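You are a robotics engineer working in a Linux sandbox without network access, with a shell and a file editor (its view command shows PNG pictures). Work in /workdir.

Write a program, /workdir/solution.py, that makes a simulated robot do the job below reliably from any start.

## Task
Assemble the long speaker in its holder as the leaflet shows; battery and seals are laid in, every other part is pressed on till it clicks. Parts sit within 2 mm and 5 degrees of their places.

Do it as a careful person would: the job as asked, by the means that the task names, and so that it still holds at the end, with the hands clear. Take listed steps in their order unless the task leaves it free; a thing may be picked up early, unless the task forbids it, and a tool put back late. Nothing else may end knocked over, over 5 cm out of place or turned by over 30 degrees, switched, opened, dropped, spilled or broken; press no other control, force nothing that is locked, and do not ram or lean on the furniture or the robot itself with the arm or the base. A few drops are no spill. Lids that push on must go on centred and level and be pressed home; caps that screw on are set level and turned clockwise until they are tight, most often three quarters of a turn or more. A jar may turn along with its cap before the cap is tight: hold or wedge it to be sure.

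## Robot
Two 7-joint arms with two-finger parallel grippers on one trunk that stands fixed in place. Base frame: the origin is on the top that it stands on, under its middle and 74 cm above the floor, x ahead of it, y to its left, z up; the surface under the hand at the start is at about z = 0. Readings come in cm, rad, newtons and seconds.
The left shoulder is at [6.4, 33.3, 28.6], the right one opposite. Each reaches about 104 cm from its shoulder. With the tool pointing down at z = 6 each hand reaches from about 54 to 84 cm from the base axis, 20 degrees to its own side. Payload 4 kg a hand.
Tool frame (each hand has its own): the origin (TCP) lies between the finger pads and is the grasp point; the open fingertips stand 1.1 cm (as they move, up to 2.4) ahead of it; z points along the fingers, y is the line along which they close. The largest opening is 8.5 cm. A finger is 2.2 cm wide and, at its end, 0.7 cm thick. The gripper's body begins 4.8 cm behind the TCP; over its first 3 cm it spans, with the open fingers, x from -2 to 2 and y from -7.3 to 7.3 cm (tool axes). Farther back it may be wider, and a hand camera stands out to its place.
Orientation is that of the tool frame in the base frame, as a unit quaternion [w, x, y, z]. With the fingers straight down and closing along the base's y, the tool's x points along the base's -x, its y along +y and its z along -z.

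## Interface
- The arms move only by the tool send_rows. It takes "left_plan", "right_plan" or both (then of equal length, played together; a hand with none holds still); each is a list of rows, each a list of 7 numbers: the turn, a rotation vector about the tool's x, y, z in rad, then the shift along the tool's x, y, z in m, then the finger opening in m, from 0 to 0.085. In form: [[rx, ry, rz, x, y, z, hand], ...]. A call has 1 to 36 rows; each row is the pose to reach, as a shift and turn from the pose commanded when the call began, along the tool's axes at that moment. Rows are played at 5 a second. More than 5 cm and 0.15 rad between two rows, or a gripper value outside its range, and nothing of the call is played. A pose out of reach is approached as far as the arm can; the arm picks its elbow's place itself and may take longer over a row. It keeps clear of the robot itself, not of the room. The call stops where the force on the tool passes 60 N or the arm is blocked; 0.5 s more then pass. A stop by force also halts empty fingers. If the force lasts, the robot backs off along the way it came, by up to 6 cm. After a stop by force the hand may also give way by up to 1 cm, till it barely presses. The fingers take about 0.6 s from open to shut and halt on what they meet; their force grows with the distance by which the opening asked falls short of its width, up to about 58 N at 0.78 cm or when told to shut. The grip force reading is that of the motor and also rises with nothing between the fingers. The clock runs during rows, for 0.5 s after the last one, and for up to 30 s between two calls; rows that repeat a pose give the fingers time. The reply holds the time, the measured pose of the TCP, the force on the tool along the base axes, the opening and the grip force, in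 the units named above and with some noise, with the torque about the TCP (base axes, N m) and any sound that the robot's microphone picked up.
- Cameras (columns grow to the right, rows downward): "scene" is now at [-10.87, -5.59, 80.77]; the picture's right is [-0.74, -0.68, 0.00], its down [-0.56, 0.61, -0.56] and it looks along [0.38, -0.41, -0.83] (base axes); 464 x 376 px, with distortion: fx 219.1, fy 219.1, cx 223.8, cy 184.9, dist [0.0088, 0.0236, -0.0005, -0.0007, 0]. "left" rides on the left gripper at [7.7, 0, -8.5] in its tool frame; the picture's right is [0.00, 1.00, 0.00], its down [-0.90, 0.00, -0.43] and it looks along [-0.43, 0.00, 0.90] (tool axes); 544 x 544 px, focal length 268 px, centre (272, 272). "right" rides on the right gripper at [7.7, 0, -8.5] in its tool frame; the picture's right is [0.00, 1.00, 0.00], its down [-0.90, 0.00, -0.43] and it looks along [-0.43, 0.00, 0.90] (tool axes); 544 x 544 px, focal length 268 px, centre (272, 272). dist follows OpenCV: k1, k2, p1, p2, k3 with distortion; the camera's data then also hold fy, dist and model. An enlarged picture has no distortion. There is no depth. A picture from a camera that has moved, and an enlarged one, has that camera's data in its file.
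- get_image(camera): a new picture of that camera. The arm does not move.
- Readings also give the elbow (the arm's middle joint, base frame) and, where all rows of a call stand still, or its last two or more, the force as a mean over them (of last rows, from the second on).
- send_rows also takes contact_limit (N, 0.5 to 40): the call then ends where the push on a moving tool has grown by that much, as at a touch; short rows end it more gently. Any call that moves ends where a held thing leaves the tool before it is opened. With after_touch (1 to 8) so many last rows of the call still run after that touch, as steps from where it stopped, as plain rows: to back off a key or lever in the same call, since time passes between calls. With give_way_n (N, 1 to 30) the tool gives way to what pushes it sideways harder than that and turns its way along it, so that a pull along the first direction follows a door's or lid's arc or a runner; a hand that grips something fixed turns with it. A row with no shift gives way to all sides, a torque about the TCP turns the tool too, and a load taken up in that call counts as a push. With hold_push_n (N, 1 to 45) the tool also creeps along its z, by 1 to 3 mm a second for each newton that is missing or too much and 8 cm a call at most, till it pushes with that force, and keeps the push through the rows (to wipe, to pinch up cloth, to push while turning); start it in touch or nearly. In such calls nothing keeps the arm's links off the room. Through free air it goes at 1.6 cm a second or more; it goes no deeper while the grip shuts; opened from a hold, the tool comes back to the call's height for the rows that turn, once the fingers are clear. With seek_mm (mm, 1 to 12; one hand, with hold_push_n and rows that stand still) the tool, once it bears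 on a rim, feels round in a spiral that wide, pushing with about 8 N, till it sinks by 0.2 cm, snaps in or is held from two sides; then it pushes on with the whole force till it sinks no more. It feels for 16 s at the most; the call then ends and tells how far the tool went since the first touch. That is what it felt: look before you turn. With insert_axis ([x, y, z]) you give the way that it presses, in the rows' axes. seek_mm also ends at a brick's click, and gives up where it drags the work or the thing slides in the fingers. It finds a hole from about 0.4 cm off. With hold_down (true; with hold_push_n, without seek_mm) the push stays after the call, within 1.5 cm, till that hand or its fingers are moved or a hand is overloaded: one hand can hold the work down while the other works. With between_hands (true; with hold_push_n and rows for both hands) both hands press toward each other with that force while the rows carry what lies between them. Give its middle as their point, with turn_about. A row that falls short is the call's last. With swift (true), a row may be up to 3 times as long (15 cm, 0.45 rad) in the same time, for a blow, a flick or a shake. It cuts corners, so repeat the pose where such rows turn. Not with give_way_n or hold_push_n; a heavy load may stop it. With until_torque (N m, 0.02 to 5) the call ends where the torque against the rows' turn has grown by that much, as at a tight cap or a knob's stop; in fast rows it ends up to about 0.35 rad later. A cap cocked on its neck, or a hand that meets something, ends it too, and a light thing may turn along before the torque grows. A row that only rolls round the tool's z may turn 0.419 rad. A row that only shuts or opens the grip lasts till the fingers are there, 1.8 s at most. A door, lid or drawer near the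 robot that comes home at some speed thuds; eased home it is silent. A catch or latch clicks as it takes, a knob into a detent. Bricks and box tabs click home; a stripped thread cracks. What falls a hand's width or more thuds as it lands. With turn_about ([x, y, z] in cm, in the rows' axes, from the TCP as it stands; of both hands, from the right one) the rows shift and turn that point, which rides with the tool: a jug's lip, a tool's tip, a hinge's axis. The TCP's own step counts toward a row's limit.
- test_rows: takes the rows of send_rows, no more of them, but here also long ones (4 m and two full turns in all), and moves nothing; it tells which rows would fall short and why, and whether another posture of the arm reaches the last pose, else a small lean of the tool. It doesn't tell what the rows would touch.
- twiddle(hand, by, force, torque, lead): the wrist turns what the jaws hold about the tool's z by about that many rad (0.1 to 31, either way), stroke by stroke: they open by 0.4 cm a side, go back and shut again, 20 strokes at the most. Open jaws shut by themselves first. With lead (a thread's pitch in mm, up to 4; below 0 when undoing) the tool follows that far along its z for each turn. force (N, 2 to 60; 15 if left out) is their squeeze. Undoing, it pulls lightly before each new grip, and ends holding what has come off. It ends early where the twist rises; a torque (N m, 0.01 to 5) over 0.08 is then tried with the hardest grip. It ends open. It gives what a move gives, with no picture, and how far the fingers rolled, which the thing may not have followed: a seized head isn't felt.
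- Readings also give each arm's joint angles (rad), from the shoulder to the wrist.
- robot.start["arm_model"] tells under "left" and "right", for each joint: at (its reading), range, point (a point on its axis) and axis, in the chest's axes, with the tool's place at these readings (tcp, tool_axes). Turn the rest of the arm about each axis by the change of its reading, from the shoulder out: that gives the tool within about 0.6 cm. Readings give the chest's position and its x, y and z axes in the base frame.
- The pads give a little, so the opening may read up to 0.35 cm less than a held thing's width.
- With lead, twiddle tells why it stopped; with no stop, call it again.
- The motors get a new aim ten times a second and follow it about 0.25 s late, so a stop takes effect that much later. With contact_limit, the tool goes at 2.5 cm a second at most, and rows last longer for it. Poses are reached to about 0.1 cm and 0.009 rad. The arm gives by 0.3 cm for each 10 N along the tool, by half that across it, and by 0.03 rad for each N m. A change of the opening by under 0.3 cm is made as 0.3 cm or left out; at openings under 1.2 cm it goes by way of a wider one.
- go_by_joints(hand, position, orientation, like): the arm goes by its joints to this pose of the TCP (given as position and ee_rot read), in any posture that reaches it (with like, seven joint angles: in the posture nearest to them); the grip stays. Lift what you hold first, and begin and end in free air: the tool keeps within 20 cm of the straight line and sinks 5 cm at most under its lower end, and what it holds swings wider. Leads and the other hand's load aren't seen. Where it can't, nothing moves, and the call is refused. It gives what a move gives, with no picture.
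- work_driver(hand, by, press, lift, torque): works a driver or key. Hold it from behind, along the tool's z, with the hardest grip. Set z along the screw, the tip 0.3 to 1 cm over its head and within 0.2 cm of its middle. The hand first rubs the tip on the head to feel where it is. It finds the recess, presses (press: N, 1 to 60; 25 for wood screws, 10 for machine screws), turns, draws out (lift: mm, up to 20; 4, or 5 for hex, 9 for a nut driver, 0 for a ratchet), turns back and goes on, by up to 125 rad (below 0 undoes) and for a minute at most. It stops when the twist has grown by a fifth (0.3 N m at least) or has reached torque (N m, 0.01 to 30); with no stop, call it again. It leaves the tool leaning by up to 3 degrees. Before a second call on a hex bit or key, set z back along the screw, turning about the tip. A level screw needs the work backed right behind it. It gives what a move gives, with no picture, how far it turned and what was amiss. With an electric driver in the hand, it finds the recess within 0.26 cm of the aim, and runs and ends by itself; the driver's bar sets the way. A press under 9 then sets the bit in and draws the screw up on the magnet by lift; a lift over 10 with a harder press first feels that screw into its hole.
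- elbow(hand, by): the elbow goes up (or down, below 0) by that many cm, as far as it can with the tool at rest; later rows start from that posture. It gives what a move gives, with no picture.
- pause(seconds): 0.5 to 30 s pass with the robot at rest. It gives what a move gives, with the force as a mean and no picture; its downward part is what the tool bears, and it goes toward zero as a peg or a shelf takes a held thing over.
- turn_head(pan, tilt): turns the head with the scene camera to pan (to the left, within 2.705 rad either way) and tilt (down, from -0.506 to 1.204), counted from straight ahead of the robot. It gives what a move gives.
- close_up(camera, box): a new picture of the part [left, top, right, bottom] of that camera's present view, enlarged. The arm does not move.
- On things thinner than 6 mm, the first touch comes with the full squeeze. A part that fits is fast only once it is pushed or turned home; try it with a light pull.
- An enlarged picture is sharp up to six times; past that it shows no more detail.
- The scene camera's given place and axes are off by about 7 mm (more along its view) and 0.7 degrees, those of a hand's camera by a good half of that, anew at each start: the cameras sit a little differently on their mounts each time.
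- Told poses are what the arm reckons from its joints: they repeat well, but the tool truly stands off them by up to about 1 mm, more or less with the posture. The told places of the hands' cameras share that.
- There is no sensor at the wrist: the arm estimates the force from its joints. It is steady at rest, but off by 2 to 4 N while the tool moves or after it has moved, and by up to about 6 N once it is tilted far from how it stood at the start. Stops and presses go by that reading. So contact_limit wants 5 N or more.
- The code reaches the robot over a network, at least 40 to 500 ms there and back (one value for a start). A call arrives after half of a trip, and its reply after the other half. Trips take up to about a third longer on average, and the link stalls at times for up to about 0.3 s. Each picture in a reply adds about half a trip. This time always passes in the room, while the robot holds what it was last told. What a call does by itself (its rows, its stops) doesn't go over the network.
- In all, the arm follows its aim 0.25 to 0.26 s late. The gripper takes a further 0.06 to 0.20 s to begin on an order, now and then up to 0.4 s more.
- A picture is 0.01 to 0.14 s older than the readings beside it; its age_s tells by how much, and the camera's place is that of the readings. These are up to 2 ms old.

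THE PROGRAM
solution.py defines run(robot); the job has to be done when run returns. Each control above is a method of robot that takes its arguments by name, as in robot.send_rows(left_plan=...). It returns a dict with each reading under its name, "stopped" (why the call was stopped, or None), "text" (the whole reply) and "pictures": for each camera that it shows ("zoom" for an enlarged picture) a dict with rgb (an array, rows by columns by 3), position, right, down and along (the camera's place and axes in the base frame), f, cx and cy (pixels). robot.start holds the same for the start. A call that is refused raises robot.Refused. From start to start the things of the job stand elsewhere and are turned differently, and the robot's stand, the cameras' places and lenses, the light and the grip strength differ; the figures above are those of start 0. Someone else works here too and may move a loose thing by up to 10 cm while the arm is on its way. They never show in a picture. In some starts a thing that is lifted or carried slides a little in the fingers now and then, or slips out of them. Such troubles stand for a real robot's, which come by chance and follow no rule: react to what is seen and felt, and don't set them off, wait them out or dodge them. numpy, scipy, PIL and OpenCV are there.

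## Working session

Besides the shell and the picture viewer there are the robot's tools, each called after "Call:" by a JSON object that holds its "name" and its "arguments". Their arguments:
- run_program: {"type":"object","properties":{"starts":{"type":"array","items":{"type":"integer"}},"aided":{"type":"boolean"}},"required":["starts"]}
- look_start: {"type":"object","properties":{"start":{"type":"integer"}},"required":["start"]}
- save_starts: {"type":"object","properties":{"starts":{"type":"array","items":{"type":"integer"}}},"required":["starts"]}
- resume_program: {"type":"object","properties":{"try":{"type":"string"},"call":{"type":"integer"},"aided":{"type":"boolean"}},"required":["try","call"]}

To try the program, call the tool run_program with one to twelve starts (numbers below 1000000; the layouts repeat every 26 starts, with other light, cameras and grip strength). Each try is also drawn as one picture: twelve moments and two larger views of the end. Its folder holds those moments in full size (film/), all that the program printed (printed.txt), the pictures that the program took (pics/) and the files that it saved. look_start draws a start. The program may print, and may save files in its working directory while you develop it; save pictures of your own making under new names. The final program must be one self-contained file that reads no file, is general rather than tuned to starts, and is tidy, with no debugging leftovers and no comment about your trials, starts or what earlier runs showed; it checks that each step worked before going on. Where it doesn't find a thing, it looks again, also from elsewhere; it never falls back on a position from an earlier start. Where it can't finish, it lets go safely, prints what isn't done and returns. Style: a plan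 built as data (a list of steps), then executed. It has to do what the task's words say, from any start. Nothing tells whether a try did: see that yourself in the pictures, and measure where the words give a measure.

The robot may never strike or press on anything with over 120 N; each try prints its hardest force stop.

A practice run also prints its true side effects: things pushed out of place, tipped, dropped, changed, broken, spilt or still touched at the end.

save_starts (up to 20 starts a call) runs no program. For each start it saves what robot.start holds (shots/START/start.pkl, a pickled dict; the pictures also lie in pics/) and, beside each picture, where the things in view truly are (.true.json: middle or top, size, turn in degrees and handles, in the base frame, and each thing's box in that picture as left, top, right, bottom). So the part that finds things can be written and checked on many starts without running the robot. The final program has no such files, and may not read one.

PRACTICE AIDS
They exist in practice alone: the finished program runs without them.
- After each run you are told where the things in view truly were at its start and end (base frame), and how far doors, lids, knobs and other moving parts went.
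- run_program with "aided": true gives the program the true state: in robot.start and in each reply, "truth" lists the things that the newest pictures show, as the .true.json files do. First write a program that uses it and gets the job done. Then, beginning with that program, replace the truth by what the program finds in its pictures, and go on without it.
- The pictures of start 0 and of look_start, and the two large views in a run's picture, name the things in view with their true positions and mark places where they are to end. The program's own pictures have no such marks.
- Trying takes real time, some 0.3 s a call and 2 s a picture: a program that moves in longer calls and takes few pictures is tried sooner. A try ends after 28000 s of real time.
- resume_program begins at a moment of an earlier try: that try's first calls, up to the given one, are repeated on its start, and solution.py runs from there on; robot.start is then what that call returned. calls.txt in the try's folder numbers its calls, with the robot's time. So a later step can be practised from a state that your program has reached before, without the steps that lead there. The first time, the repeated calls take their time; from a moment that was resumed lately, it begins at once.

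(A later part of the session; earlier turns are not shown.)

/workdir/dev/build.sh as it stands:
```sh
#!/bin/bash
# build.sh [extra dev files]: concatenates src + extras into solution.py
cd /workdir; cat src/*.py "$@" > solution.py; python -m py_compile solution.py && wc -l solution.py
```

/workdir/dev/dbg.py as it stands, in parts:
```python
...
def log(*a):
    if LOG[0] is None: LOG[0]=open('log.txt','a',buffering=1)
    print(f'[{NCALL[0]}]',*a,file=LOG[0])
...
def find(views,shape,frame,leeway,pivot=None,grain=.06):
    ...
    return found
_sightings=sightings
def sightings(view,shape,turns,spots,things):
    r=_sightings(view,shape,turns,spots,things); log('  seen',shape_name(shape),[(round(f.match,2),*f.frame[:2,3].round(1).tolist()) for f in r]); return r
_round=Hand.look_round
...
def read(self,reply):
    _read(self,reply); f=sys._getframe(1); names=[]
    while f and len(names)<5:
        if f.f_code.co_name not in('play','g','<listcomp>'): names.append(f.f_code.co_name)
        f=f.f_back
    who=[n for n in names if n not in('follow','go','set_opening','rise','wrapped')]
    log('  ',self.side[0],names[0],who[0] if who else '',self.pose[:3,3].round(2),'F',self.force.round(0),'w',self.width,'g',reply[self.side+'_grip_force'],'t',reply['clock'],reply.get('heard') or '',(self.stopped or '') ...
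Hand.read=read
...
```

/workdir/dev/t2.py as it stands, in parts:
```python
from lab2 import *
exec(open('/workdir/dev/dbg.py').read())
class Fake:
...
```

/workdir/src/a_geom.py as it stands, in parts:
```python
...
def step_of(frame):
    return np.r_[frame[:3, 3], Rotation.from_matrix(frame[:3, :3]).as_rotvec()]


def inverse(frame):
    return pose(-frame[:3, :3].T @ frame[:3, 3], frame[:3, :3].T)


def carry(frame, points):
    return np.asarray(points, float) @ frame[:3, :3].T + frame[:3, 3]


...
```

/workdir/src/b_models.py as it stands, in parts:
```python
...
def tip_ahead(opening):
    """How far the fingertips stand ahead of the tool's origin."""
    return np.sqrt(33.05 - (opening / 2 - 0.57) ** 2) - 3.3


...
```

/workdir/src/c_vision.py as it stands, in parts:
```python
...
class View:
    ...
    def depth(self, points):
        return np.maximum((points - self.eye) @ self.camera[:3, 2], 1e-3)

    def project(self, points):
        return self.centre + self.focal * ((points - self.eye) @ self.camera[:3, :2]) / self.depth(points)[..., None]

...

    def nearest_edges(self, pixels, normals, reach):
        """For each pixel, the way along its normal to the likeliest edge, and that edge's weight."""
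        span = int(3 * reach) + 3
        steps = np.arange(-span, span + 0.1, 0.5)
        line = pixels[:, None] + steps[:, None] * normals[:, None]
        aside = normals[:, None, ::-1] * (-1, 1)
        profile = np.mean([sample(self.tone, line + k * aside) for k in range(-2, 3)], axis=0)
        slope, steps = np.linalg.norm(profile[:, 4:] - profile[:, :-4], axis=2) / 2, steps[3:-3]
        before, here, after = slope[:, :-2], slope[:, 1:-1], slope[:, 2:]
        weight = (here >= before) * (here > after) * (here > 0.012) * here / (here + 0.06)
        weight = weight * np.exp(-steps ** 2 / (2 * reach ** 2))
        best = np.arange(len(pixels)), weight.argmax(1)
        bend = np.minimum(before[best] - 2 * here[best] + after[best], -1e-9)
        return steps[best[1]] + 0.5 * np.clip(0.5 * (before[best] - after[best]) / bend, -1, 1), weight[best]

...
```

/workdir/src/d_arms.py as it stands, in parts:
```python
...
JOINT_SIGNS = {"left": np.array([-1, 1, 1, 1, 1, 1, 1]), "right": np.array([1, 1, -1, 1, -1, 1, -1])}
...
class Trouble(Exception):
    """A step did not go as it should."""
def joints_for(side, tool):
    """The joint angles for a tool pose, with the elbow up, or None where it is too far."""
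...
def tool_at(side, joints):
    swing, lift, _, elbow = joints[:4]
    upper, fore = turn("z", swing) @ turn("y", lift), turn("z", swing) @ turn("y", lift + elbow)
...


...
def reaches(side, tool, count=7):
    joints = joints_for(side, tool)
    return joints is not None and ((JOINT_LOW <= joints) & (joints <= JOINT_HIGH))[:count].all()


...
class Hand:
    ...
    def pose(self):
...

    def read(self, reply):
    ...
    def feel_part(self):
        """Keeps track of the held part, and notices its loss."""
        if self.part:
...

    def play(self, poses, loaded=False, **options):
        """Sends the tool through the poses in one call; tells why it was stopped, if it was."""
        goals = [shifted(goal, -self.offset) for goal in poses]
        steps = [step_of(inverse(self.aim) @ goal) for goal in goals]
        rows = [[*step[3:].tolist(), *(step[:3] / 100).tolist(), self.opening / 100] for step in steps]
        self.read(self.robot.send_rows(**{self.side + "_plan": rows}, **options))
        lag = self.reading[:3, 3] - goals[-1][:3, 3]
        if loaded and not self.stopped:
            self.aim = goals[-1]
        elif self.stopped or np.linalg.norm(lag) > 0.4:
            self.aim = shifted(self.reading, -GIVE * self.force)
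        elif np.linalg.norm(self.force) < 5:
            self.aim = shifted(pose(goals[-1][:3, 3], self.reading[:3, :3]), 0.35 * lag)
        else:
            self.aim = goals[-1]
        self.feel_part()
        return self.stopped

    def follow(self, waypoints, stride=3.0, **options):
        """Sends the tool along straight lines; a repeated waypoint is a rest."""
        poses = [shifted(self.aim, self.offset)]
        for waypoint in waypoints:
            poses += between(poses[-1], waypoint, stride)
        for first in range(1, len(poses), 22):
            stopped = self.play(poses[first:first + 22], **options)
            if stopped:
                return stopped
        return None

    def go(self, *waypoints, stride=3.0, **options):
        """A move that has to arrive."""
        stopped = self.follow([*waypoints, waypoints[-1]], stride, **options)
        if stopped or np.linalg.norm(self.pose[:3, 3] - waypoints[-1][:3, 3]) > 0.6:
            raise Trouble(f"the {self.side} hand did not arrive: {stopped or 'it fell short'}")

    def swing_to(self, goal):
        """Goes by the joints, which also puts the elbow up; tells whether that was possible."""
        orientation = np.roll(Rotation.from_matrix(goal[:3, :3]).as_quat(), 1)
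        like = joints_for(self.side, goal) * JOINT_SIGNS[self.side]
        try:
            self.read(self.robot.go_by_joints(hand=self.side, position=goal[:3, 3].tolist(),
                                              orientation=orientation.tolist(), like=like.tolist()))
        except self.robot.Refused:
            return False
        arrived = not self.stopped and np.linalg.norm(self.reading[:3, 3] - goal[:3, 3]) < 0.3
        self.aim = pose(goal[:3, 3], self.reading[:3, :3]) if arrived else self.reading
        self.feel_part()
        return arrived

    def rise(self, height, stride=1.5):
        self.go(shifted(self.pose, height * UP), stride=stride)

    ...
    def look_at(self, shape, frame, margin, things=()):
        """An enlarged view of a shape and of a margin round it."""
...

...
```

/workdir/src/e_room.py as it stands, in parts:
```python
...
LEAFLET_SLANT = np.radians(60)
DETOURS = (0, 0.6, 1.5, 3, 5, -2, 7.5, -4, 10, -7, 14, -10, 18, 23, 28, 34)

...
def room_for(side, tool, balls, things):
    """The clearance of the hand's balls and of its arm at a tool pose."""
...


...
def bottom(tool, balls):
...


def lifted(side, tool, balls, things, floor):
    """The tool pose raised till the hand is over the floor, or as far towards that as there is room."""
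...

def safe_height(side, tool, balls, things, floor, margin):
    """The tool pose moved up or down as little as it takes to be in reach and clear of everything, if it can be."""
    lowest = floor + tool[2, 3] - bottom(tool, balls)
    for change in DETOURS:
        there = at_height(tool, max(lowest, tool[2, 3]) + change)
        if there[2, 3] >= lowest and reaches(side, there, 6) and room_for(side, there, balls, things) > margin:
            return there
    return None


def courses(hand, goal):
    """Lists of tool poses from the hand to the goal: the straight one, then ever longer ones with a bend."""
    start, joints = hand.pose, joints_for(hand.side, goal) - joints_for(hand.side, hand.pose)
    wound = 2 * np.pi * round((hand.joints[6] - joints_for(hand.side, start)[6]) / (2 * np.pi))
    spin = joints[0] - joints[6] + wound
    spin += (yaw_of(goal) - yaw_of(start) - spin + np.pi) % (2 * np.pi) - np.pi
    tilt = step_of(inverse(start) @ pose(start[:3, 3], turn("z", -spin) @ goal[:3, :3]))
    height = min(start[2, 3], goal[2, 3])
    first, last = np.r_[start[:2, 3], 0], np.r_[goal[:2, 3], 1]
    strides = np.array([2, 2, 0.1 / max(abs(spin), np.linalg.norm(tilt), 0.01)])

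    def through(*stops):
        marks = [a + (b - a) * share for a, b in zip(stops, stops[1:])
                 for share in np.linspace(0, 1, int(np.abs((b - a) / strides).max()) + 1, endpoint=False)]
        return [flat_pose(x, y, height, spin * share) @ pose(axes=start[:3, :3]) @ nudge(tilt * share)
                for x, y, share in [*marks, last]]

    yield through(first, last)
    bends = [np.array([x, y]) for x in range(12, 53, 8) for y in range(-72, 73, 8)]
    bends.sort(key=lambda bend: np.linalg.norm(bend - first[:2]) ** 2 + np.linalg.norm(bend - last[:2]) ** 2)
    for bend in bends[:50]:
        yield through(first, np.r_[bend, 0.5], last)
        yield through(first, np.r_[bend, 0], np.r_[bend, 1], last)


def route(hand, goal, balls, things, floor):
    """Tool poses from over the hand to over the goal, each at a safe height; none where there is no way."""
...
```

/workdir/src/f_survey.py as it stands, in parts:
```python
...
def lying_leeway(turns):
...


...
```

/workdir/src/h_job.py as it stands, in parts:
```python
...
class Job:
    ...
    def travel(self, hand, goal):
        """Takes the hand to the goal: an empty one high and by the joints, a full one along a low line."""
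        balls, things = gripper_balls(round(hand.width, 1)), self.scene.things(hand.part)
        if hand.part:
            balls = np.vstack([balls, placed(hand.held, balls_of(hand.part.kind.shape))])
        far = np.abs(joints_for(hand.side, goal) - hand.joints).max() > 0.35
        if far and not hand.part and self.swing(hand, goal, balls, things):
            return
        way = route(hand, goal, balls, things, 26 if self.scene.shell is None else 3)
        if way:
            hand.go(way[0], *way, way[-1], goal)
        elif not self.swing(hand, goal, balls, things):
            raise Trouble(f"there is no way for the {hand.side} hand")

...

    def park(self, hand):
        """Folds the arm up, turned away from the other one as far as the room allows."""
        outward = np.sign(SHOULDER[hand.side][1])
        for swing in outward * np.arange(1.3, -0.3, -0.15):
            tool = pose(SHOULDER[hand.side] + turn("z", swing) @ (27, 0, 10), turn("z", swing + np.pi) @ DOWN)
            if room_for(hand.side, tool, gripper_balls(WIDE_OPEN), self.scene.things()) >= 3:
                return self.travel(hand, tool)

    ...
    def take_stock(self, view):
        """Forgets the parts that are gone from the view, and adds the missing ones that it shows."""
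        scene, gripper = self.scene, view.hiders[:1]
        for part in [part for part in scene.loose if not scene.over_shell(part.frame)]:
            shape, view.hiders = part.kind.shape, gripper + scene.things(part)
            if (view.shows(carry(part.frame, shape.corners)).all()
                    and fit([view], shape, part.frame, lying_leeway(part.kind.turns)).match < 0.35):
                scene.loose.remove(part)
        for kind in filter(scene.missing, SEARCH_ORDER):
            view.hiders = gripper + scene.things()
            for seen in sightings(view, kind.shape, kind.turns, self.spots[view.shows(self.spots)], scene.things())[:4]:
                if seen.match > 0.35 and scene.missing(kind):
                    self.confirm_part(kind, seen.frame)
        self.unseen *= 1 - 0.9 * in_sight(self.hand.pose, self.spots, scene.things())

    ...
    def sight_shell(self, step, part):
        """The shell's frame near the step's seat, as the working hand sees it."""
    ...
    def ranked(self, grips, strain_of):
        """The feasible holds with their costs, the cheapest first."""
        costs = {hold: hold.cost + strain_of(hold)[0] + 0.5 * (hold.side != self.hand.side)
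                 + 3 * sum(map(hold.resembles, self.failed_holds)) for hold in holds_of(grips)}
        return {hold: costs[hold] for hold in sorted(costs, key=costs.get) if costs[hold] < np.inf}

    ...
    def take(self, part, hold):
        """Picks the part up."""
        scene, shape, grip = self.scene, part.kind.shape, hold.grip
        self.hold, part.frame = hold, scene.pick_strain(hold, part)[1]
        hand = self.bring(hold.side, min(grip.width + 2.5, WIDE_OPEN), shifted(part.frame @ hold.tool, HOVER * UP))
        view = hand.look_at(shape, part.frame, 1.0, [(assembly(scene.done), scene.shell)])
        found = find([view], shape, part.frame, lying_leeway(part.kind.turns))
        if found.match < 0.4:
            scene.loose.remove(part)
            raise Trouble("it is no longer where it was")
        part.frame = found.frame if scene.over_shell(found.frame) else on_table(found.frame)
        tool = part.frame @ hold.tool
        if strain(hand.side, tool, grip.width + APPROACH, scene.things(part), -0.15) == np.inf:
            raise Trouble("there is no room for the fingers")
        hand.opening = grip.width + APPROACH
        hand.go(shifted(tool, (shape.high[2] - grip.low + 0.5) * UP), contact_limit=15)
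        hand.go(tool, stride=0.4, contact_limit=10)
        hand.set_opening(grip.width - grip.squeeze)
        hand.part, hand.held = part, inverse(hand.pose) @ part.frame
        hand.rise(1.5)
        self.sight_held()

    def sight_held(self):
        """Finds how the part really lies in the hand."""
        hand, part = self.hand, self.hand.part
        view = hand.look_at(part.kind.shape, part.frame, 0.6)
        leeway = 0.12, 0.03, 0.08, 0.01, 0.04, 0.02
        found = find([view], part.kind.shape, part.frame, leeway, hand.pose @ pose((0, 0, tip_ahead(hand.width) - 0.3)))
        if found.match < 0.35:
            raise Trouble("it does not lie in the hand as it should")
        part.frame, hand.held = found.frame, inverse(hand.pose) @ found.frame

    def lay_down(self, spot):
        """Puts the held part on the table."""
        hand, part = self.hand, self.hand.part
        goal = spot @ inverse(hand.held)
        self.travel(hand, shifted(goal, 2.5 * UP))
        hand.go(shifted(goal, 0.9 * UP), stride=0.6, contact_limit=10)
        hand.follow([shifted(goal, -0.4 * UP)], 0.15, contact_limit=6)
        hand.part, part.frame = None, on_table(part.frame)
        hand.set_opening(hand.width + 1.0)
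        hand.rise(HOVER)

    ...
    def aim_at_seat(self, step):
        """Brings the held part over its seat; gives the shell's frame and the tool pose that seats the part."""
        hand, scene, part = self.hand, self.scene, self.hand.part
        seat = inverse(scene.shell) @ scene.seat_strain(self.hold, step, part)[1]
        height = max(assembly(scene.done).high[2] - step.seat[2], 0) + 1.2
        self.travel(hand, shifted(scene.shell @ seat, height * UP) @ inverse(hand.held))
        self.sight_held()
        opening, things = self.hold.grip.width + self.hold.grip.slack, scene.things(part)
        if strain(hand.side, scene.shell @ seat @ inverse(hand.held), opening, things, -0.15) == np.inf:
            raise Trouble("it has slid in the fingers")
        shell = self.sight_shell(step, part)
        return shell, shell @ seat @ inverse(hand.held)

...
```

```bash
cd /workdir
cat > dev/sub.py <<'EOF'
def sub(f,a,b):
    f='/workdir/'+f; s=open(f).read(); assert s.count(a)==1,(f,s.count(a),a); open(f,'w').write(s.replace(a,b))
def between(f,a,b,new):
    """replace from a (incl.) up to b (excl.)"""
    f='/workdir/'+f; s=open(f).read(); assert s.count(a)==1,(f,s.count(a),a); i=s.index(a); j=s.index(b,i+1) if b else len(s); open(f,'w').write(s[:i]+new+s[j:])
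EOF
cd dev; python - <<'EOF'
from sub import *
f='src/d_arms.py'
sub(f,'''        self.read(self.robot.send_rows(**{self.side + "_plan": rows}, **options))
''','''        try:
            self.read(self.robot.send_rows(**{self.side + "_plan": rows}, **options))
        except self.robot.Refused as refusal:
            raise Trouble(f"a move of the {self.side} hand was refused: {refusal}") from None
''')
between(f,'''        for first in range(1, len(poses), 22):''','''    def go(self''','''        for chunk in (poses[first:first + 22] for first in range(1, len(poses), 22)):
            if self.play(chunk, **options) or np.linalg.norm(self.pose[:3, 3] - chunk[-1][:3, 3]) > 0.8:
                return self.stopped or "it fell short"
        return None

''')
sub(f,'''        stopped = self.follow([*waypoints, waypoints[-1]], stride, **options)
        if stopped or np.linalg.norm(self.pose[:3, 3] - waypoints[-1][:3, 3]) > 0.6:
            raise Trouble(f"the {self.side} hand did not arrive: {stopped or 'it fell short'}")
''','''        stopped = self.follow([*waypoints, waypoints[-1]], stride, **options)
        if stopped:
            raise Trouble(f"the {self.side} hand did not arrive: {stopped}")
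''')
between(f,'''    def swing_to(self, goal):''','''    def rise(''','''    def swing_to(self, joints):
        """Goes by the joints, which also puts the elbow up; tells whether the arm was willing to."""
        goal = tool_at(self.side, joints)
        orientation = np.roll(Rotation.from_matrix(goal[:3, :3]).as_quat(), 1).tolist()
        try:
            self.read(self.robot.go_by_joints(hand=self.side, position=goal[:3, 3].tolist(), orientation=orientation,
                                              like=(joints * JOINT_SIGNS[self.side]).tolist()))
        except self.robot.Refused:
            return False
        self.aim = self.reading if self.stopped else pose(goal[:3, 3], self.reading[:3, :3])
        self.feel_part()
        if self.stopped:
            raise Trouble(f"the {self.side} hand did not arrive: {self.stopped}")
        return True

    def winding(self):
        """The whole turns that the last joint has made."""
        return 2 * np.pi * round((self.joints[6] - joints_for(self.side, self.pose)[6]) / (2 * np.pi))

''')
f='src/e_room.py'
sub(f,'''    wound = 2 * np.pi * round((hand.joints[6] - joints_for(hand.side, start)[6]) / (2 * np.pi))
    spin = joints[0] - joints[6] + wound
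''','''    spin = joints[0] - joints[6] + hand.winding()
''')
sub(f,'''def safe_height(side''','''def postures(stops, stride):
    """Joint angles along straight lines through the stops, the first one left out."""
    return [joints for first, last in zip(stops, stops[1:])
            for joints in np.linspace(first, last, int(np.abs(last - first)[:6].max() / stride) + 2)[1:]]


def swing_route(hand, goal, balls, things, floor):
    """A tool pose over the hand, and postures from there to over the goal; the arm folds up on the way if need be."""
    for height in (floor, floor + 8, floor + 18):
        ends = [lifted(hand.side, tool, balls, things, height) for tool in (hand.pose, goal)]
        first, last = (joints_for(hand.side, tool) for tool in ends)
        first[6] += hand.winding()
        lowest = min(floor - 3, *(bottom(tool, balls) - 0.5 for tool in ends))
        needed = min(1.5, *(room_for(hand.side, tool, balls, things) - 0.2 for tool in ends))
        folded = [np.r_[joints[0], FOLDED, joints[6]] for joints in (first, last)]
        for bends in ([], folded[:1], folded[1:], folded):
            stops = [first, *bends, last]
            tools = (tool_at(hand.side, joints) for a, b in zip(stops, stops[1:]) for joints in np.linspace(a, b, 60))
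            if all(bottom(tool, balls) > lowest and room_for(hand.side, tool, balls, things) > needed for tool in tools):
                return ends[0], postures(stops, 0.9)
    return None, []


def safe_height(side''')
sub(f,'''DETOURS = ''','''FOLDED = -0.1, 0, 1.7, 0, 1.54
DETOURS = ''')
sub(f,'''    joints = joints_for(side, tool)
    return 2 * max(needed + 0.5 - room, 0) + 2 * max(abs(joints[6]) - 2, 0) ** 2 + 2 * max(0.7 - joints[3], 0)
''','''    joints, wrist_room = joints_for(side, tool), room_for(side, path[1], balls[balls[:, 3] > 2.5], things)
    return (2 * max(needed + 0.5 - room, 0) + 0.7 * (3 - wrist_room)
            + 2 * max(abs(joints[6]) - 2, 0) ** 2 + 3 * max(0.8 - joints[3], 0))
''')
f='src/h_job.py'
between(f,'''        far = np.abs(joints_for''','''    def park(''','''        floors = (26, 26) if self.scene.shell is None else (3, 10)
        far = np.abs(joints_for(hand.side, goal) - hand.joints).max() > 0.35
        ways = [(self.glide, floors[0]), (self.swing, floors[1])]
        if not any(move(hand, goal, balls, things, floor) for move, floor in ways[::-1 if far and not hand.part else 1]):
            raise Trouble(f"there is no way for the {hand.side} hand")

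    @staticmethod
    def glide(hand, goal, balls, things, floor):
        way = route(hand, goal, balls, things, floor)
        if way:
            hand.go(way[0], *way, way[-1], goal)
        return bool(way)

    @staticmethod
    def swing(hand, goal, balls, things, floor):
        start, way = swing_route(hand, goal, balls, things, floor)
        if way and (start[2, 3] > hand.pose[2, 3] or not hand.part and abs(hand.opening - hand.width) > 0.3):
            hand.go(start)
        arrived = bool(way) and all(map(hand.swing_to, way))
        if arrived:
            hand.go(goal)
        return arrived

''')
sub(f,"0.5 * (hold.side != self.hand.side)","1.5 * (hold.side != self.hand.side)")
sub(f,'''and fit([view], shape, part.frame, lying_leeway(part.kind.turns)).match < 0.35):''','''and find([view], shape, part.frame, lying_leeway(part.kind.turns), grain=0.1).match < 0.35):''')
between(f,'''        hand.part, hand.held = part, inverse(hand.pose) @ part.frame''','''    def lay_down(''','''        hand.part, hand.held = part, inverse(hand.pose) @ part.frame
        hand.feel_part()
        self.sight_held((0.1, 0.025, 0.025, 0.005, 0.005, 0.02))
        hand.rise(1.5)

    def sight_held(self, leeway):
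        """Finds how the part really lies in the hand."""
        hand, part, shape = self.hand, self.hand.part, self.hand.part.kind.shape
        view, pads = hand.look_at(shape, part.frame, 0.6), hand.pose @ pose((0, 0, tip_ahead(hand.width) - 0.3))
        steady = fit([view], shape, part.frame, leeway, pads)
        moved = find([view], shape, part.frame, (0.25, 0.05, 0.25, 0.01, 0.08, 0.02), pads)
        slid = moved.match > steady.match + 0.1 and view.apart(shape, steady.frame, moved.frame) > 0.12
        part.frame = moved.frame if slid else steady.frame
        hand.held = inverse(hand.pose) @ part.frame
        if slid or steady.match < 0.35:
            raise Trouble("it has slid in the fingers")

''')
between(f,'''        self.sight_held()
        opening, things''','''        shell = self.sight_shell(step, part)''','''        self.sight_held((0.05, 0.03, 0.03, 0.01, 0.03, 0.02))
''')
sub('src/c_vision.py','''    def nearest_edges(self''','''    def apart(self, shape, first, second):
        """How far apart the shape looks in two frames."""
        points = [carry(frame, shape.corners) for frame in (first, second)]
        pixels = np.linalg.norm(self.project(points[0]) - self.project(points[1]), axis=1)
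        return (pixels * self.depth(points[0])).mean() / self.focal

    def nearest_edges(self''')
f='dev/dbg.py'
sub(f,'''_sightings=sightings''','''_fit=fit
def fit(views,shape,frame,leeway,pivot=None,*a,**k):
    found=_fit(views,shape,frame,leeway,pivot,*a,**k); tag=sys._getframe(1).f_code.co_name
    if tag in('sight_held','<lambda>'): log('FIT ',tag,'match %.2f'%found.match,step_of(inverse(frame)@found.frame))
    return found
_sightings=sightings''')
sub(f,"[(round(f.match,2),*f.frame[:2,3].round(1).tolist()) for f in r]","' '.join('%.2f@%.1f,%.1f'%(f.match,*f.frame[:2,3]) for f in r[:4])")
sub(f,"'t',reply['clock'],","'t',reply['clock'],'j3 %.2f'%self.joints[2],")
sub(f,".replace('the force on the tool changed by as much as was','')[:110]",".replace('the force on the tool changed by as much as was asked','TOUCH').split('; the commanded')[0][:110]")
EOF
cd ..; dev/build.sh dev/dbg.py
```

```text
1646 solution.py
```

Call:
{"name": "run_program", "arguments": {"starts": [27,28]}}

```text
start 27: the program ran to its end; ended at 902 s after 411 calls; force stops 0; side effects: none; picture: runs/035_start27/film.png
truly, at the start (base frame, cm): battery pack middle [30.4, -23.1, 0.8], turned 140.0 degrees; orange seal middle [31.7, -77.4, 0.2], turned -42.0 degrees; orange seal middle [47.1, -69.6, 0.2], turned -76.0 degrees; circuit board middle [41.3, -18.0, 2.2], turned 13.0 degrees; red wireless module middle [37.4, -30.4, 0.5], turned 38.0 degrees; black baffle middle [43.7, -34.0, 0.9], turned 88.0 degrees; bar driver middle [11.9, -52.0, 1.3], turned 104.0 degrees; silver bass disc middle [23.4, -77.3, 0.8], turned 1.0 degrees; ribbed volume knob middle [19.7, -59.0, 0.8], turned -7.0 degrees; orange power button middle [37.9, -36.3, 0.6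], turned 51.0 degrees; long grille middle [41.5, -55.8, 0.8], turned -108.0 degrees; header card middle [36.5, -8.8, 7.4], turned -180.0 degrees; short divider middle [43.6, 0.8, 2.1], turned -180.0 degrees; leaflet middle [62.9, 17.0, 13.3], turned -90.0 degrees; small red speaker middle [44.5, 10.0, 3.4], turned -86.0 degrees; long divider middle [36.5, -5.6, 2.1], turned -180.0 degrees
truly, at the end (base frame, cm): 
battery clip: it is not between the fingers
battery clip: it is not to be found
battery clip: it is not to be found
battery clip: it is not to be found
battery clip: it is not to be found
battery clip: it is not to be found
battery clip: it is not to be found
Stopped: the battery clip could not be put in
Not done: battery clip, board, module, baffle, first seal, second seal, first driver, second driver, bass disc, button, knob, grille.
real 1023 calls 411

start 28: the program ran to its end; ended at 404 s after 191 calls; force stops 0; side effects: none; picture: runs/035_start28/film.png
truly, at the start (base frame, cm): battery pack middle [18.2, -24.5, 0.8], turned -62.0 degrees; orange seal middle [46.3, -39.2, 0.2], turned 84.0 degrees; orange seal middle [43.2, -79.5, 0.2], turned -25.0 degrees; white battery clip middle [32.0, -17.8, 0.7], turned -69.0 degrees; circuit board middle [38.7, -29.5, 2.2], turned 48.0 degrees; black baffle middle [17.9, -14.4, 0.9], turned -5.0 degrees; bar driver middle [17.3, -34.8, 1.3], turned 3.0 degrees; bar driver middle [47.0, -70.8, 1.3], turned 178.0 degrees; silver bass disc middle [12.7, -71.4, 0.8], turned -75.0 degrees; orange power button middle [43.8, -50.2, 0.6], turned 116.0 degrees; long grille middle [34.3, -62.4, 0.8], turned -95.0 degrees; header card middle [36.5, -8.8, 7.4], turned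 -180.0 degrees; short divider middle [43.6, 0.8, 2.1], turned -180.0 degrees; small red speaker middle [44.5, 10.0, 3.4], turned -86.0 degrees; long divider middle [36.5, -5.6, 2.1], turned -180.0 degrees; leaflet middle [61.4, -39.7, 13.3], turned -89.0 degrees
truly, at the end (base frame, cm): battery pack middle [29.0, -35.0, 2.0], turned 91.0 degrees; orange seal middle [46.3, -39.2, 0.2], turned 84.0 degrees; white battery clip middle [32.0, -17.8, 0.7], turned -69.0 degrees; circuit board middle [38.7, -29.5, 2.2], turned 48.0 degrees; red wireless module middle [18.5, -43.5, 0.5], turned 166.0 degrees; black baffle middle [17.9, -14.4, 0.9], turned -5.0 degrees; bar driver middle [17.3, -34.8, 1.3], turned 3.0 degrees; bar driver middle [47.0, -70.8, 1.3], turned 178.0 degrees; silver bass disc middle [12.7, -71.4, 0.8], turned -75.0 degrees; ribbed volume knob middle [14.0, -45.9, 0.8], turned -168.0 degrees; orange power button middle [43.8, -50.2, 0.6], turned 116.0 degrees; long grille middle [34.3, -62.4, 0.8], turned -95.0 degrees; long grey shell middle [29.0, -40.0, 2.8], turned -90.0 degrees; header card middle [36.5, -8.8, 7.4], turned -180.0 degrees; leaflet middle [61.4, -39.7, 13.3], turned -89.0 degrees; long divider middle [36.5, -5.6, 2.1], turned -180.0 degrees
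battery: it is not between the fingers
n swing
    start, way = swing_route(hand, goal, balls, things, floor)
                 ~~~~~~~~~~~^^^^^^^^^^^^^^^^^^^^^^^^^^^^^^^^^^
  File "solution.py", line 840, in swing_route
    ends = [lifted(hand.side, tool, balls, things, height) for tool in (hand.pose, goal)]
            ~~~~~~^^^^^^^^^^^^^^^^^^^^^^^^^^^^^^^^^^^^^^^^
  File "solution.py", line 822, in lifted
    needed = min(room_for(side, tool, balls, things), 1.0) - 0.2
                 ~~~~~~~~^^^^^^^^^^^^^^^^^^^^^^^^^^^
  File "solution.py", line 806, in room_for
    return clearance(np.vstack([placed(tool, balls), arm_balls(side, joints_for(side, tool))]), [idle, *things])
                                                     ~~~~~~~~~^^^^^^^^^^^^^^^^^^^^^^^^^^^^^^
  File "solution.py", line 594, in arm_balls
    swing = turn("z", joints[0])
                      ~~~~~~^^^
TypeError: 'NoneType' object is not subscriptable

real 470 calls 191
```

```bash
cd /workdir/runs/; grep -v "^\S*    [lr] " 035_start27/log.txt | cut -c1-170 | sed -n 1,75p; grep -n "TROUBLE" 035_start27/log.txt | head -1
```

```text
[7] FIND 001_calibrate_fingers match 0.81 [ 0.027  0.122 -0.504  0.006 -0.003 -0.004] at [ 0.03  0.12 -0.5 ] 0
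[7] FIND 002_calibrate_fingers match 0.81 [-0.    -0.    -0.003  0.001 -0.001  0.   ] at [ 0.03  0.12 -0.51] 0
[15] ROUND 003_round right [ 38. -25.  43.]
[15]   seen holder 0.63@29.0,-39.9
[16] FIND 004_confirm_workplace_holder match 0.68 [-0.004  0.006 -0.02  -0.001 -0.001 -0.   ] at [ 29.02 -39.95  -0.02] 90
[16] FIND 005_confirm_workplace_leaflet match 0.74 [-0.034  0.609 -1.056 -0.     0.001 -0.   ] at [ 60.89 -39.97  13.25] -90
[16] FIT  <lambda> match 0.19 [ 0.012 -0.13  -0.005  0.     0.    -0.003]
[16] FIT  <lambda> match 0.70 [ 0.001 -0.012 -0.009  0.     0.     0.   ]
[16]   seen grille 0.79@41.5,-55.7 0.15@13.6,-39.0 0.15@14.5,-47.7 0.13@-2.9,-92.5
[17] FIND 006_confirm_part_grille match 0.75 [-0.002 -0.006 -0.021 -0.    -0.002  0.   ] at [ 41.46 -55.73  -0.03] 72
[17]   seen baffle 0.56@43.7,-34.0 0.43@43.6,-37.8 0.28@43.0,-47.2 0.22@43.5,-42.7
[18] FIND 007_confirm_part_baffle match 0.62 [ 0.01  -0.     0.002  0.    -0.    -0.   ] at [ 43.71 -34.03   0.  ] 88
[18] FIND 008_confirm_part_baffle match 0.29 [-0.01   0.002  0.005 -0.     0.    -0.   ] at [ 43.71 -34.03   0.  ] -92
[18]   seen board 0.59@41.4,-18.1 0.17@34.7,-30.1
[19] FIND 009_confirm_part_board match 0.61 [ 0.007  0.06  -0.007  0.     0.    -0.005] at [ 41.36 -18.02  -0.01] 13
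[19] FIND 010_confirm_part_board match 0.33 [-0.046 -0.068  0.001  0.    -0.001 -0.007] at [ 41.4  -18.01   0.  ] -167
[19]   seen battery 
[19]   seen seal 0.76@47.0,-69.6 0.54@31.7,-76.9
[20] FIND 011_confirm_part_seal match 0.76 [ 0.01   0.039  0.003 -0.001  0.     0.   ] at [ 47.04 -69.57   0.  ] 0
[21] FIND 012_confirm_part_seal match 0.76 [-0.102 -0.358 -0.001  0.001 -0.001 -0.   ] at [ 31.63 -77.26  -0.  ] 0
[21]   seen driver 0.65@16.7,-42.8 0.64@11.9,-51.8 0.18@-6.1,-82.9 0.13@-6.0,-70.0
[22] FIND 013_confirm_part_driver match 0.62 [-0.033 -0.007 -0.019  0.001 -0.002  0.   ] at [ 16.64 -42.84  -0.03] 0
[23] FIND 014_confirm_part_driver match 0.63 [-0.034 -0.045 -0.01   0.002 -0.    -0.   ] at [ 11.88 -51.89  -0.01] 0
[23]   seen bass_disc 0.55@23.4,-77.2 0.44@13.4,-52.1 0.23@32.0,-24.4 0.23@44.1,-35.9
[24] FIND 015_confirm_part_bass_disc match 0.61 [-0.037 -0.035 -0.006  0.001  0.    -0.   ] at [ 23.4  -77.2   -0.01] 0
[24]   seen module 0.68@37.4,-30.3
[25] FIND 016_confirm_part_module match 0.64 [ 0.003 -0.04   0.004 -0.     0.     0.011] at [ 37.44 -30.36   0.01] 38
[25]   seen button 0.77@37.9,-36.3 0.45@32.7,-24.6
[26] FIND 017_confirm_part_button match 0.72 [ 0.028  0.017  0.007 -0.     0.    -0.   ] at [ 37.95 -36.26   0.01] 0
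[26]   seen knob 0.66@19.8,-58.8 0.43@44.8,-50.3 0.43@38.1,-61.3 0.39@39.9,-61.9
[27] FIND 018_confirm_part_knob match 0.59 [-0.022 -0.004 -0.006  0.001 -0.001  0.   ] at [ 19.81 -58.85  -0.01] 0
[27]   seen clip 0.67@19.3,-31.9 0.49@37.4,-30.4 0.37@29.2,-21.9 0.35@19.3,-30.5
[28] FIND 019_confirm_part_clip match 0.75 [0.007 0.039 0.003 0.001 0.    0.003] at [ 19.3  -31.9    0.01] 105
[35] ROUND 020_round right [ 19. -67.  38.]
[35] FIND 021_take_stock_grille match 0.80 [-0.048 -0.126 -0.006  0.     0.001 -0.001] at [ 41.56 -55.82  -0.01] 72
[35] FIND 022_take_stock_seal match 0.68 [ 0.096 -0.066 -0.002  0.     0.     0.   ] at [ 31.73 -77.32  -0.  ] 0
[35] FIND 023_take_stock_driver match 0.64 [ 0.132 -0.065 -0.011 -0.001  0.     0.   ] at [ 16.78 -42.91  -0.01] 0
[35] FIND 024_take_stock_driver match 0.63 [ 0.138 -0.085 -0.009 -0.001 -0.    -0.   ] at [ 12.02 -51.98  -0.01] 0
[35] FIND 025_take_stock_bass_disc match 0.64 [ 0.084 -0.095  0.     0.    -0.     0.   ] at [ 23.49 -77.29   0.  ] 0
[35] FIND 026_take_stock_module match 0.64 [ 0.011 -0.139  0.002  0.    -0.     0.043] at [ 37.53 -30.46   0.  ] 41
[35] FIND 027_take_stock_button match 0.76 [ 0.112 -0.078 -0.001  0.    -0.     0.   ] at [ 38.06 -36.34  -0.  ] 0
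[35] FIND 028_take_stock_knob match 0.59 [ 0.052 -0.116 -0.002  0.     0.     0.   ] at [ 19.86 -58.97  -0.  ] 0
[35] FIND 029_take_stock_clip match 0.65 [-0.107 -0.085  0.002 -0.    -0.001  0.015] at [ 19.41 -31.98   0.  ] 106
[35]   seen battery 0.75@30.5,-23.1 0.34@29.4,-24.7
[36] FIND 030_confirm_part_battery match 0.67 [-0.011  0.011 -0.008  0.     0.002 -0.001] at [ 30.55 -23.15  -0.01] 140
[36]   seen seal 0.73@47.2,-69.7 0.67@31.7,-77.3
[37] FIND 031_confirm_part_seal match 0.75 [-0.    -0.009  0.003  0.    -0.001 -0.   ] at [ 47.17 -69.67   0.01] 0
[43] ROUND 032_round right [ 40. -75.  20.]
[43] FIND 033_take_stock_grille match 0.81 [-0.026 -0.164 -0.015  0.     0.003 -0.   ] at [ 41.61 -55.81  -0.01] 72
[43] FIND 034_take_stock_seal match 0.74 [ 0.149 -0.052  0.002 -0.     0.    -0.   ] at [ 31.78 -77.31   0.  ] 0
[43]   seen seal 0.75@47.2,-69.6 0.75@31.8,-77.3
[44] FIND 035_confirm_part_seal match 0.76 [-0.015  0.005 -0.001  0.    -0.    -0.   ] at [ 47.19 -69.64   0.  ] 0
[50] ROUND 036_round right [ 16. -58.  38.]
[50] FIND 037_take_stock_grille match 0.79 [ 0.018 -0.136 -0.007  0.     0.    -0.001] at [ 41.59 -55.76  -0.01] 72
[50] FIND 038_take_stock_baffle match 0.64 [ 0.037 -0.163  0.002 -0.    -0.    -0.002] at [ 43.87 -34.     0.  ] 88
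[50] FIND 039_take_stock_board match 0.58 [ 0.096 -0.05   0.003  0.001 -0.     0.001] at [ 41.47 -18.05   0.  ] 13
[50] FIND 040_take_stock_seal match 0.71 [ 0.118 -0.033 -0.001  0.     0.     0.   ] at [ 31.75 -77.29  -0.  ] 0
[50] FIND 041_take_stock_driver match 0.63 [ 0.147 -0.017 -0.008 -0.     0.     0.   ] at [ 16.79 -42.86  -0.01] 0
[50] FIND 042_take_stock_driver match 0.67 [ 0.155 -0.04  -0.008 -0.     0.    -0.   ] at [ 12.04 -51.93  -0.01] 0
[50] FIND 043_take_stock_bass_disc match 0.65 [ 0.083 -0.032  0.001  0.    -0.     0.   ] at [ 23.49 -77.23   0.  ] 0
[50] FIND 044_take_stock_module match 0.68 [ 0.057 -0.067  0.001  0.    -0.     0.068] at [ 37.52 -30.38   0.  ] 42
[50] FIND 045_take_stock_button match 0.77 [ 0.145 -0.008 -0.     0.    -0.    -0.   ] at [ 38.09 -36.27  -0.  ] 0
[50] FIND 046_take_stock_knob match 0.55 [ 0.107 -0.082  0.001 -0.     0.     0.   ] at [ 19.91 -58.93   0.  ] 0
[50] FIND 047_take_stock_clip match 0.53 [-0.044 -0.117  0.004 -0.    -0.001  0.018] at [ 19.42 -31.91   0.  ] 106
[50] FIND 048_take_stock_battery match 0.76 [ 0.041 -0.092  0.001 -0.     0.     0.   ] at [ 30.57 -23.06   0.  ] 140
[50]   seen seal 0.75@47.2,-69.6 0.68@31.8,-77.3
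[51] FIND 049_confirm_part_seal match 0.75 [-0.015  0.     0.004  0.    -0.001 -0.   ] at [ 47.19 -69.63   0.01] 0
[59] ROUND 050_round right [ 23. -12.  38.]
[59] FIND 051_take_stock_grille match 0.79 [-0.122 -0.002 -0.005  0.001 -0.001  0.001] at [ 41.42 -55.85  -0.  ] 72
[59] FIND 052_take_stock_baffle match 0.64 [-0.093  0.003 -0.001  0.    -0.    -0.   ] at [ 43.7  -34.12  -0.  ] 88
[59] FIND 053_take_stock_board match 0.64 [-0.049 -0.071  0.005 -0.    -0.     0.002] at [ 41.33 -18.1    0.  ] 13
[59] FIND 054_take_stock_seal match 0.66 [-0.036 -0.185  0.002  0.     0.     0.   ] at [ 31.6  -77.44   0.  ] 0
[59] FIND 055_take_stock_bass_disc match 0.66 [-0.048  0.053 -0.003 -0.     0.    -0.   ] at [ 23.36 -77.14  -0.  ] 0
[59] FIND 056_take_stock_module match 0.68 [-0.061 -0.105  0.002  0.    -0.     0.019] at [ 37.45 -30.48   0.  ] 39
[59] FIND 057_take_stock_button match 0.77 [-0.027 -0.112 -0.001 -0.    -0.    -0.   ] at [ 37.92 -36.37  -0.  ] 0
162:[111] TROUBLE it is not between the fingers
```

```bash
cd /workdir/runs/; sed -n 128,185p 035_start27/log.txt | grep -v take_stock | cut -c1-190; cd ..; ls runs/035_start27/ | sed -n 1,400p | grep -v "take_stock\|pkl" | sed -n 30,60p | tr '\n' ' '
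```

```text
[82]    r follow lower [ 29.09 -37.99   6.8 ] F [-2.  0.  2.] w 2.21 g 20.4 t 157.1 j3 -0.15  
[83]    r follow lower [ 29.1  -37.98   4.59] F [-0.  1.  1.] w 2.21 g 20.4 t 161.4 j3 -0.07  stopped in row 17 (right hand): TOUCH
[84]    r set_opening let_go [ 29.11 -37.99   4.59] F [-1.  1. -0.] w 2.29 g 0.2 t 162.5 j3 -0.06  
[85]    r follow let_go [ 29.06 -39.66   4.69] F [2. 8. 1.] w 2.29 g 0.0 t 164.7 j3 -0.09  
[86]    r set_opening let_go [ 29.07 -39.89   4.54] F [-1.  4.  1.] w 1.69 g 0.0 t 166.5 j3 -0.09  
[87]    r follow let_go [ 29.07 -39.81   8.59] F [-2.  1. -1.] w 1.69 g 0.0 t 168.7 j3 -0.20  
[88]    r set_opening check_seated [ 29.08 -39.81   8.57] F [-2.  1. -1.] w 8.48 g 0.0 t 170.4 j3 -0.20  
[89] FIND 069_sight_shell_shell match 0.71 [ 0.015  0.005 -0.075 -0.     0.     0.001] at [ 29.03 -39.96  -0.07] -90
[90] FIND 070_check_seated_battery match 0.77 [ 0.079 -0.013  0.101 -0.001 -0.005  0.007] at [ 29.02 -35.04   1.23] -90
[90] PERFORM battery clip real 208
[90] INSTALL battery clip
[90] TAKE clip [ 19.3 -31.9] left lean -5 flip False grip 0
[91]    r follow swing [ 28.98 -39.79  11.54] F [-0.  2. -1.] w 8.48 g 0.1 t 174.1 j3 -0.25  
[92]    r swing_to swing_to [ 26.83 -53.03  23.69] F [ 0.  2. -0.] w 8.48 g 0.2 t 176.5 j3 -0.08  
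[93]    r swing_to swing_to [ 13.27 -58.99  38.55] F [-2.  0.  0.] w 8.48 g 0.1 t 178.6 j3 -0.09  
[94]    r follow swing [ 13.27 -58.99  38.55] F [-2.  1. -0.] w 8.48 g 0.1 t 179.7 j3 -0.09  
[97] FIND 071_calibrate_fingers match 0.75 [-0.414  0.053  0.584 -0.005 -0.     0.003] at [-0.41  0.05  0.58] 0
[97] FIND 072_calibrate_fingers match 0.75 [-0.001  0.    -0.001 -0.001 -0.    -0.   ] at [-0.41  0.05  0.58] 0
[98]    l follow swing [13.17 58.99 38.6 ] F [ 1.  1. -0.] w 3.87 g 0.1 t 183.1 j3 0.07  
[99]    l swing_to swing_to [30.67 44.14 38.58] F [-0. -2.  1.] w 3.87 g 0.0 t 185.9 j3 -0.04  
[100]    l swing_to swing_to [30.41 21.14 38.61] F [ 0. -1.  1.] w 3.87 g 0.0 t 189.0 j3 -0.04  
[101]    l swing_to swing_to [12.6   6.56 38.58] F [1. 0. 0.] w 3.87 g 0.2 t 192.0 j3 -0.03  
[102]    l swing_to swing_to [ 16.7  -15.61  31.14] F [ 1. -2.  1.] w 3.87 g 0.1 t 194.3 j3 0.00  
[103]    l swing_to swing_to [ 19.37 -31.96  12.47] F [ 0. -1.  0.] w 3.87 g 0.0 t 196.7 j3 0.00  
[104]    l follow swing [ 19.33 -31.91   7.99] F [ 0. -1.  0.] w 3.87 g 0.1 t 197.9 j3 0.00  
[105] FIND 073_take_clip match 0.64 [-0.05  -0.068  0.003 -0.001  0.001  0.01 ] at [ 19.22 -31.87   0.  ] -74
[106]    l follow take [ 19.3  -31.89   4.36] F [-0.  1.  0.] w 2.08 g 0.0 t 200.7 j3 0.01  
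[107]    l follow take [ 19.34 -31.83   3.42] F [0. 1. 1.] w 2.08 g 0.1 t 202.2 j3 0.00  
[108]    l set_opening take [ 19.35 -31.92   3.57] F [-0. -2.  4.] w 1.4 g 17.5 t 203.4 j3 0.00  
[109] FIT  sight_held match 0.41 [ 0.024  0.    -0.004 -0.002  0.003  0.011]
[109] FIND 074_sight_held_clip match 0.59 [ 0.045 -0.11  -0.107 -0.035  0.027  0.036] at [ 19.13 -31.94  -0.11] -72
[110]    l follow take [ 19.33 -31.83   5.05] F [ 0. -0. -1.] w 1.4 g 18.2 t 205.3 j3 0.00  
[110] LAY_DOWN [ 29.1 -23.9]
[111]    l follow glide [ 20.97 -30.45   6.43] F [-0.  0. -1.] w 0.96 g 1.1 t 207.3 j3 -0.06  stopped in row 6 (left hand): the held thing left the tool
[111] TROUBLE it is not between the fingers
[111] RECOVER 
[112]    l set_opening free_hand [ 20.97 -30.45   6.42] F [-0.  0. -0.] w 1.2 g 0.1 t 208.3 j3 -0.06  
[113]    l follow free_hand [ 20.99 -30.45  10.9 ] F [ 2. -1.  1.] w 1.2 g 0.0 t 210.8 j3 -0.06  
[114]    l follow swing [ 21.01 -30.47  13.93] F [ 0. -2. -1.] w 8.53 g 0.1 t 214.9 j3 -0.06  
[115]    l swing_to swing_to [ 25.62 -17.19  20.11] F [ 0. -1. -0.] w 8.53 g 0.0 t 217.1 j3 -0.02  
[116]    l follow swing [ 25.56 -17.35  20.01] F [ 1. -0. -0.] w 8.53 g 0.1 t 218.2 j3 -0.02  
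[120] ROUND 075_round left [ 26. -17.  20.]
[120]   seen clip 0.37@18.9,-27.3 0.19@-4.7,-28.3 0.17@36.0,-12.4 0.17@19.1,-44.2
[121] FIND 079_confirm_part_clip match 0.33 [-0.394  0.032 -0.002  0.001  0.     0.002] at [ 18.84 -27.73   0.  ] 80
[122]    l swing_to swing_to [15.83  7.68 38.63] F [ 0. -2.  1.] w 8.53 g 0.1 t 227.1 j3 -0.02  
[123]    l swing_to swing_to [31.45 23.32 38.64] F [-0. -1.  0.] w 8.53 g 0.0 t 230.2 j3 0.00  
[124]    l swing_to swing_to [30.22 45.28 38.62] F [ 1. -1. -0.] w 8.53 g 0.1 t 233.1 j3 0.03  
[125]    l swing_to swing_to [13.16 59.13 38.68] F [ 0. -0.  0.] w 8.53 g 0.0 t 236.0 j3 0.06  
[126]    l follow swing [13.27 59.03 38.56] F [ 0. -0.  1.] w 8.53 g 0.0 t 237.0 j3 0.06  
[127]    r swing_to swing_to [ 15.83 -58.14  37.96] F [0. 2. 1.] w 8.48 g 0.1 t 243.4 j3 0.05  
[128]    r follow swing [ 15.83 -58.14  37.96] F [0. 2. 1.] w 8.48 g 0.0 t 244.5 j3 0.05  
[132] ROUND 080_round right [ 16. -58.  38.]
064_confirm_part_seal.jpg 065_take_battery.jpg 066_sight_held_battery.jpg 067_sight_held_battery.jpg 068_sight_shell_shell.jpg 069_sight_shell_shell.jpg 070_check_seated_battery.jpg 071_calibrate_fingers.jpg 072_calibrate_fingers.jpg 073_take_clip.jpg 074_sight_held_clip.jpg 075_round.jpg 079_confirm_part_clip.jpg 080_round.jpg 092_round.jpg 103_confirm_part_clip.jpg 104_round.jpg 108_round.jpg 118_confirm_part_clip.jpg 119_round.jpg 129_confirm_part_clip.jpg 130_round.jpg 141_confirm_part_clip.jpg 142_confirm_part_clip.jpg 143_round.jpg 153_confirm_part_clip.jpg 154_round.jpg 164_confirm_part_clip.jpg 165_round.jpg 169_confirm_part_clip.jpg 170_round.jpg 
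```

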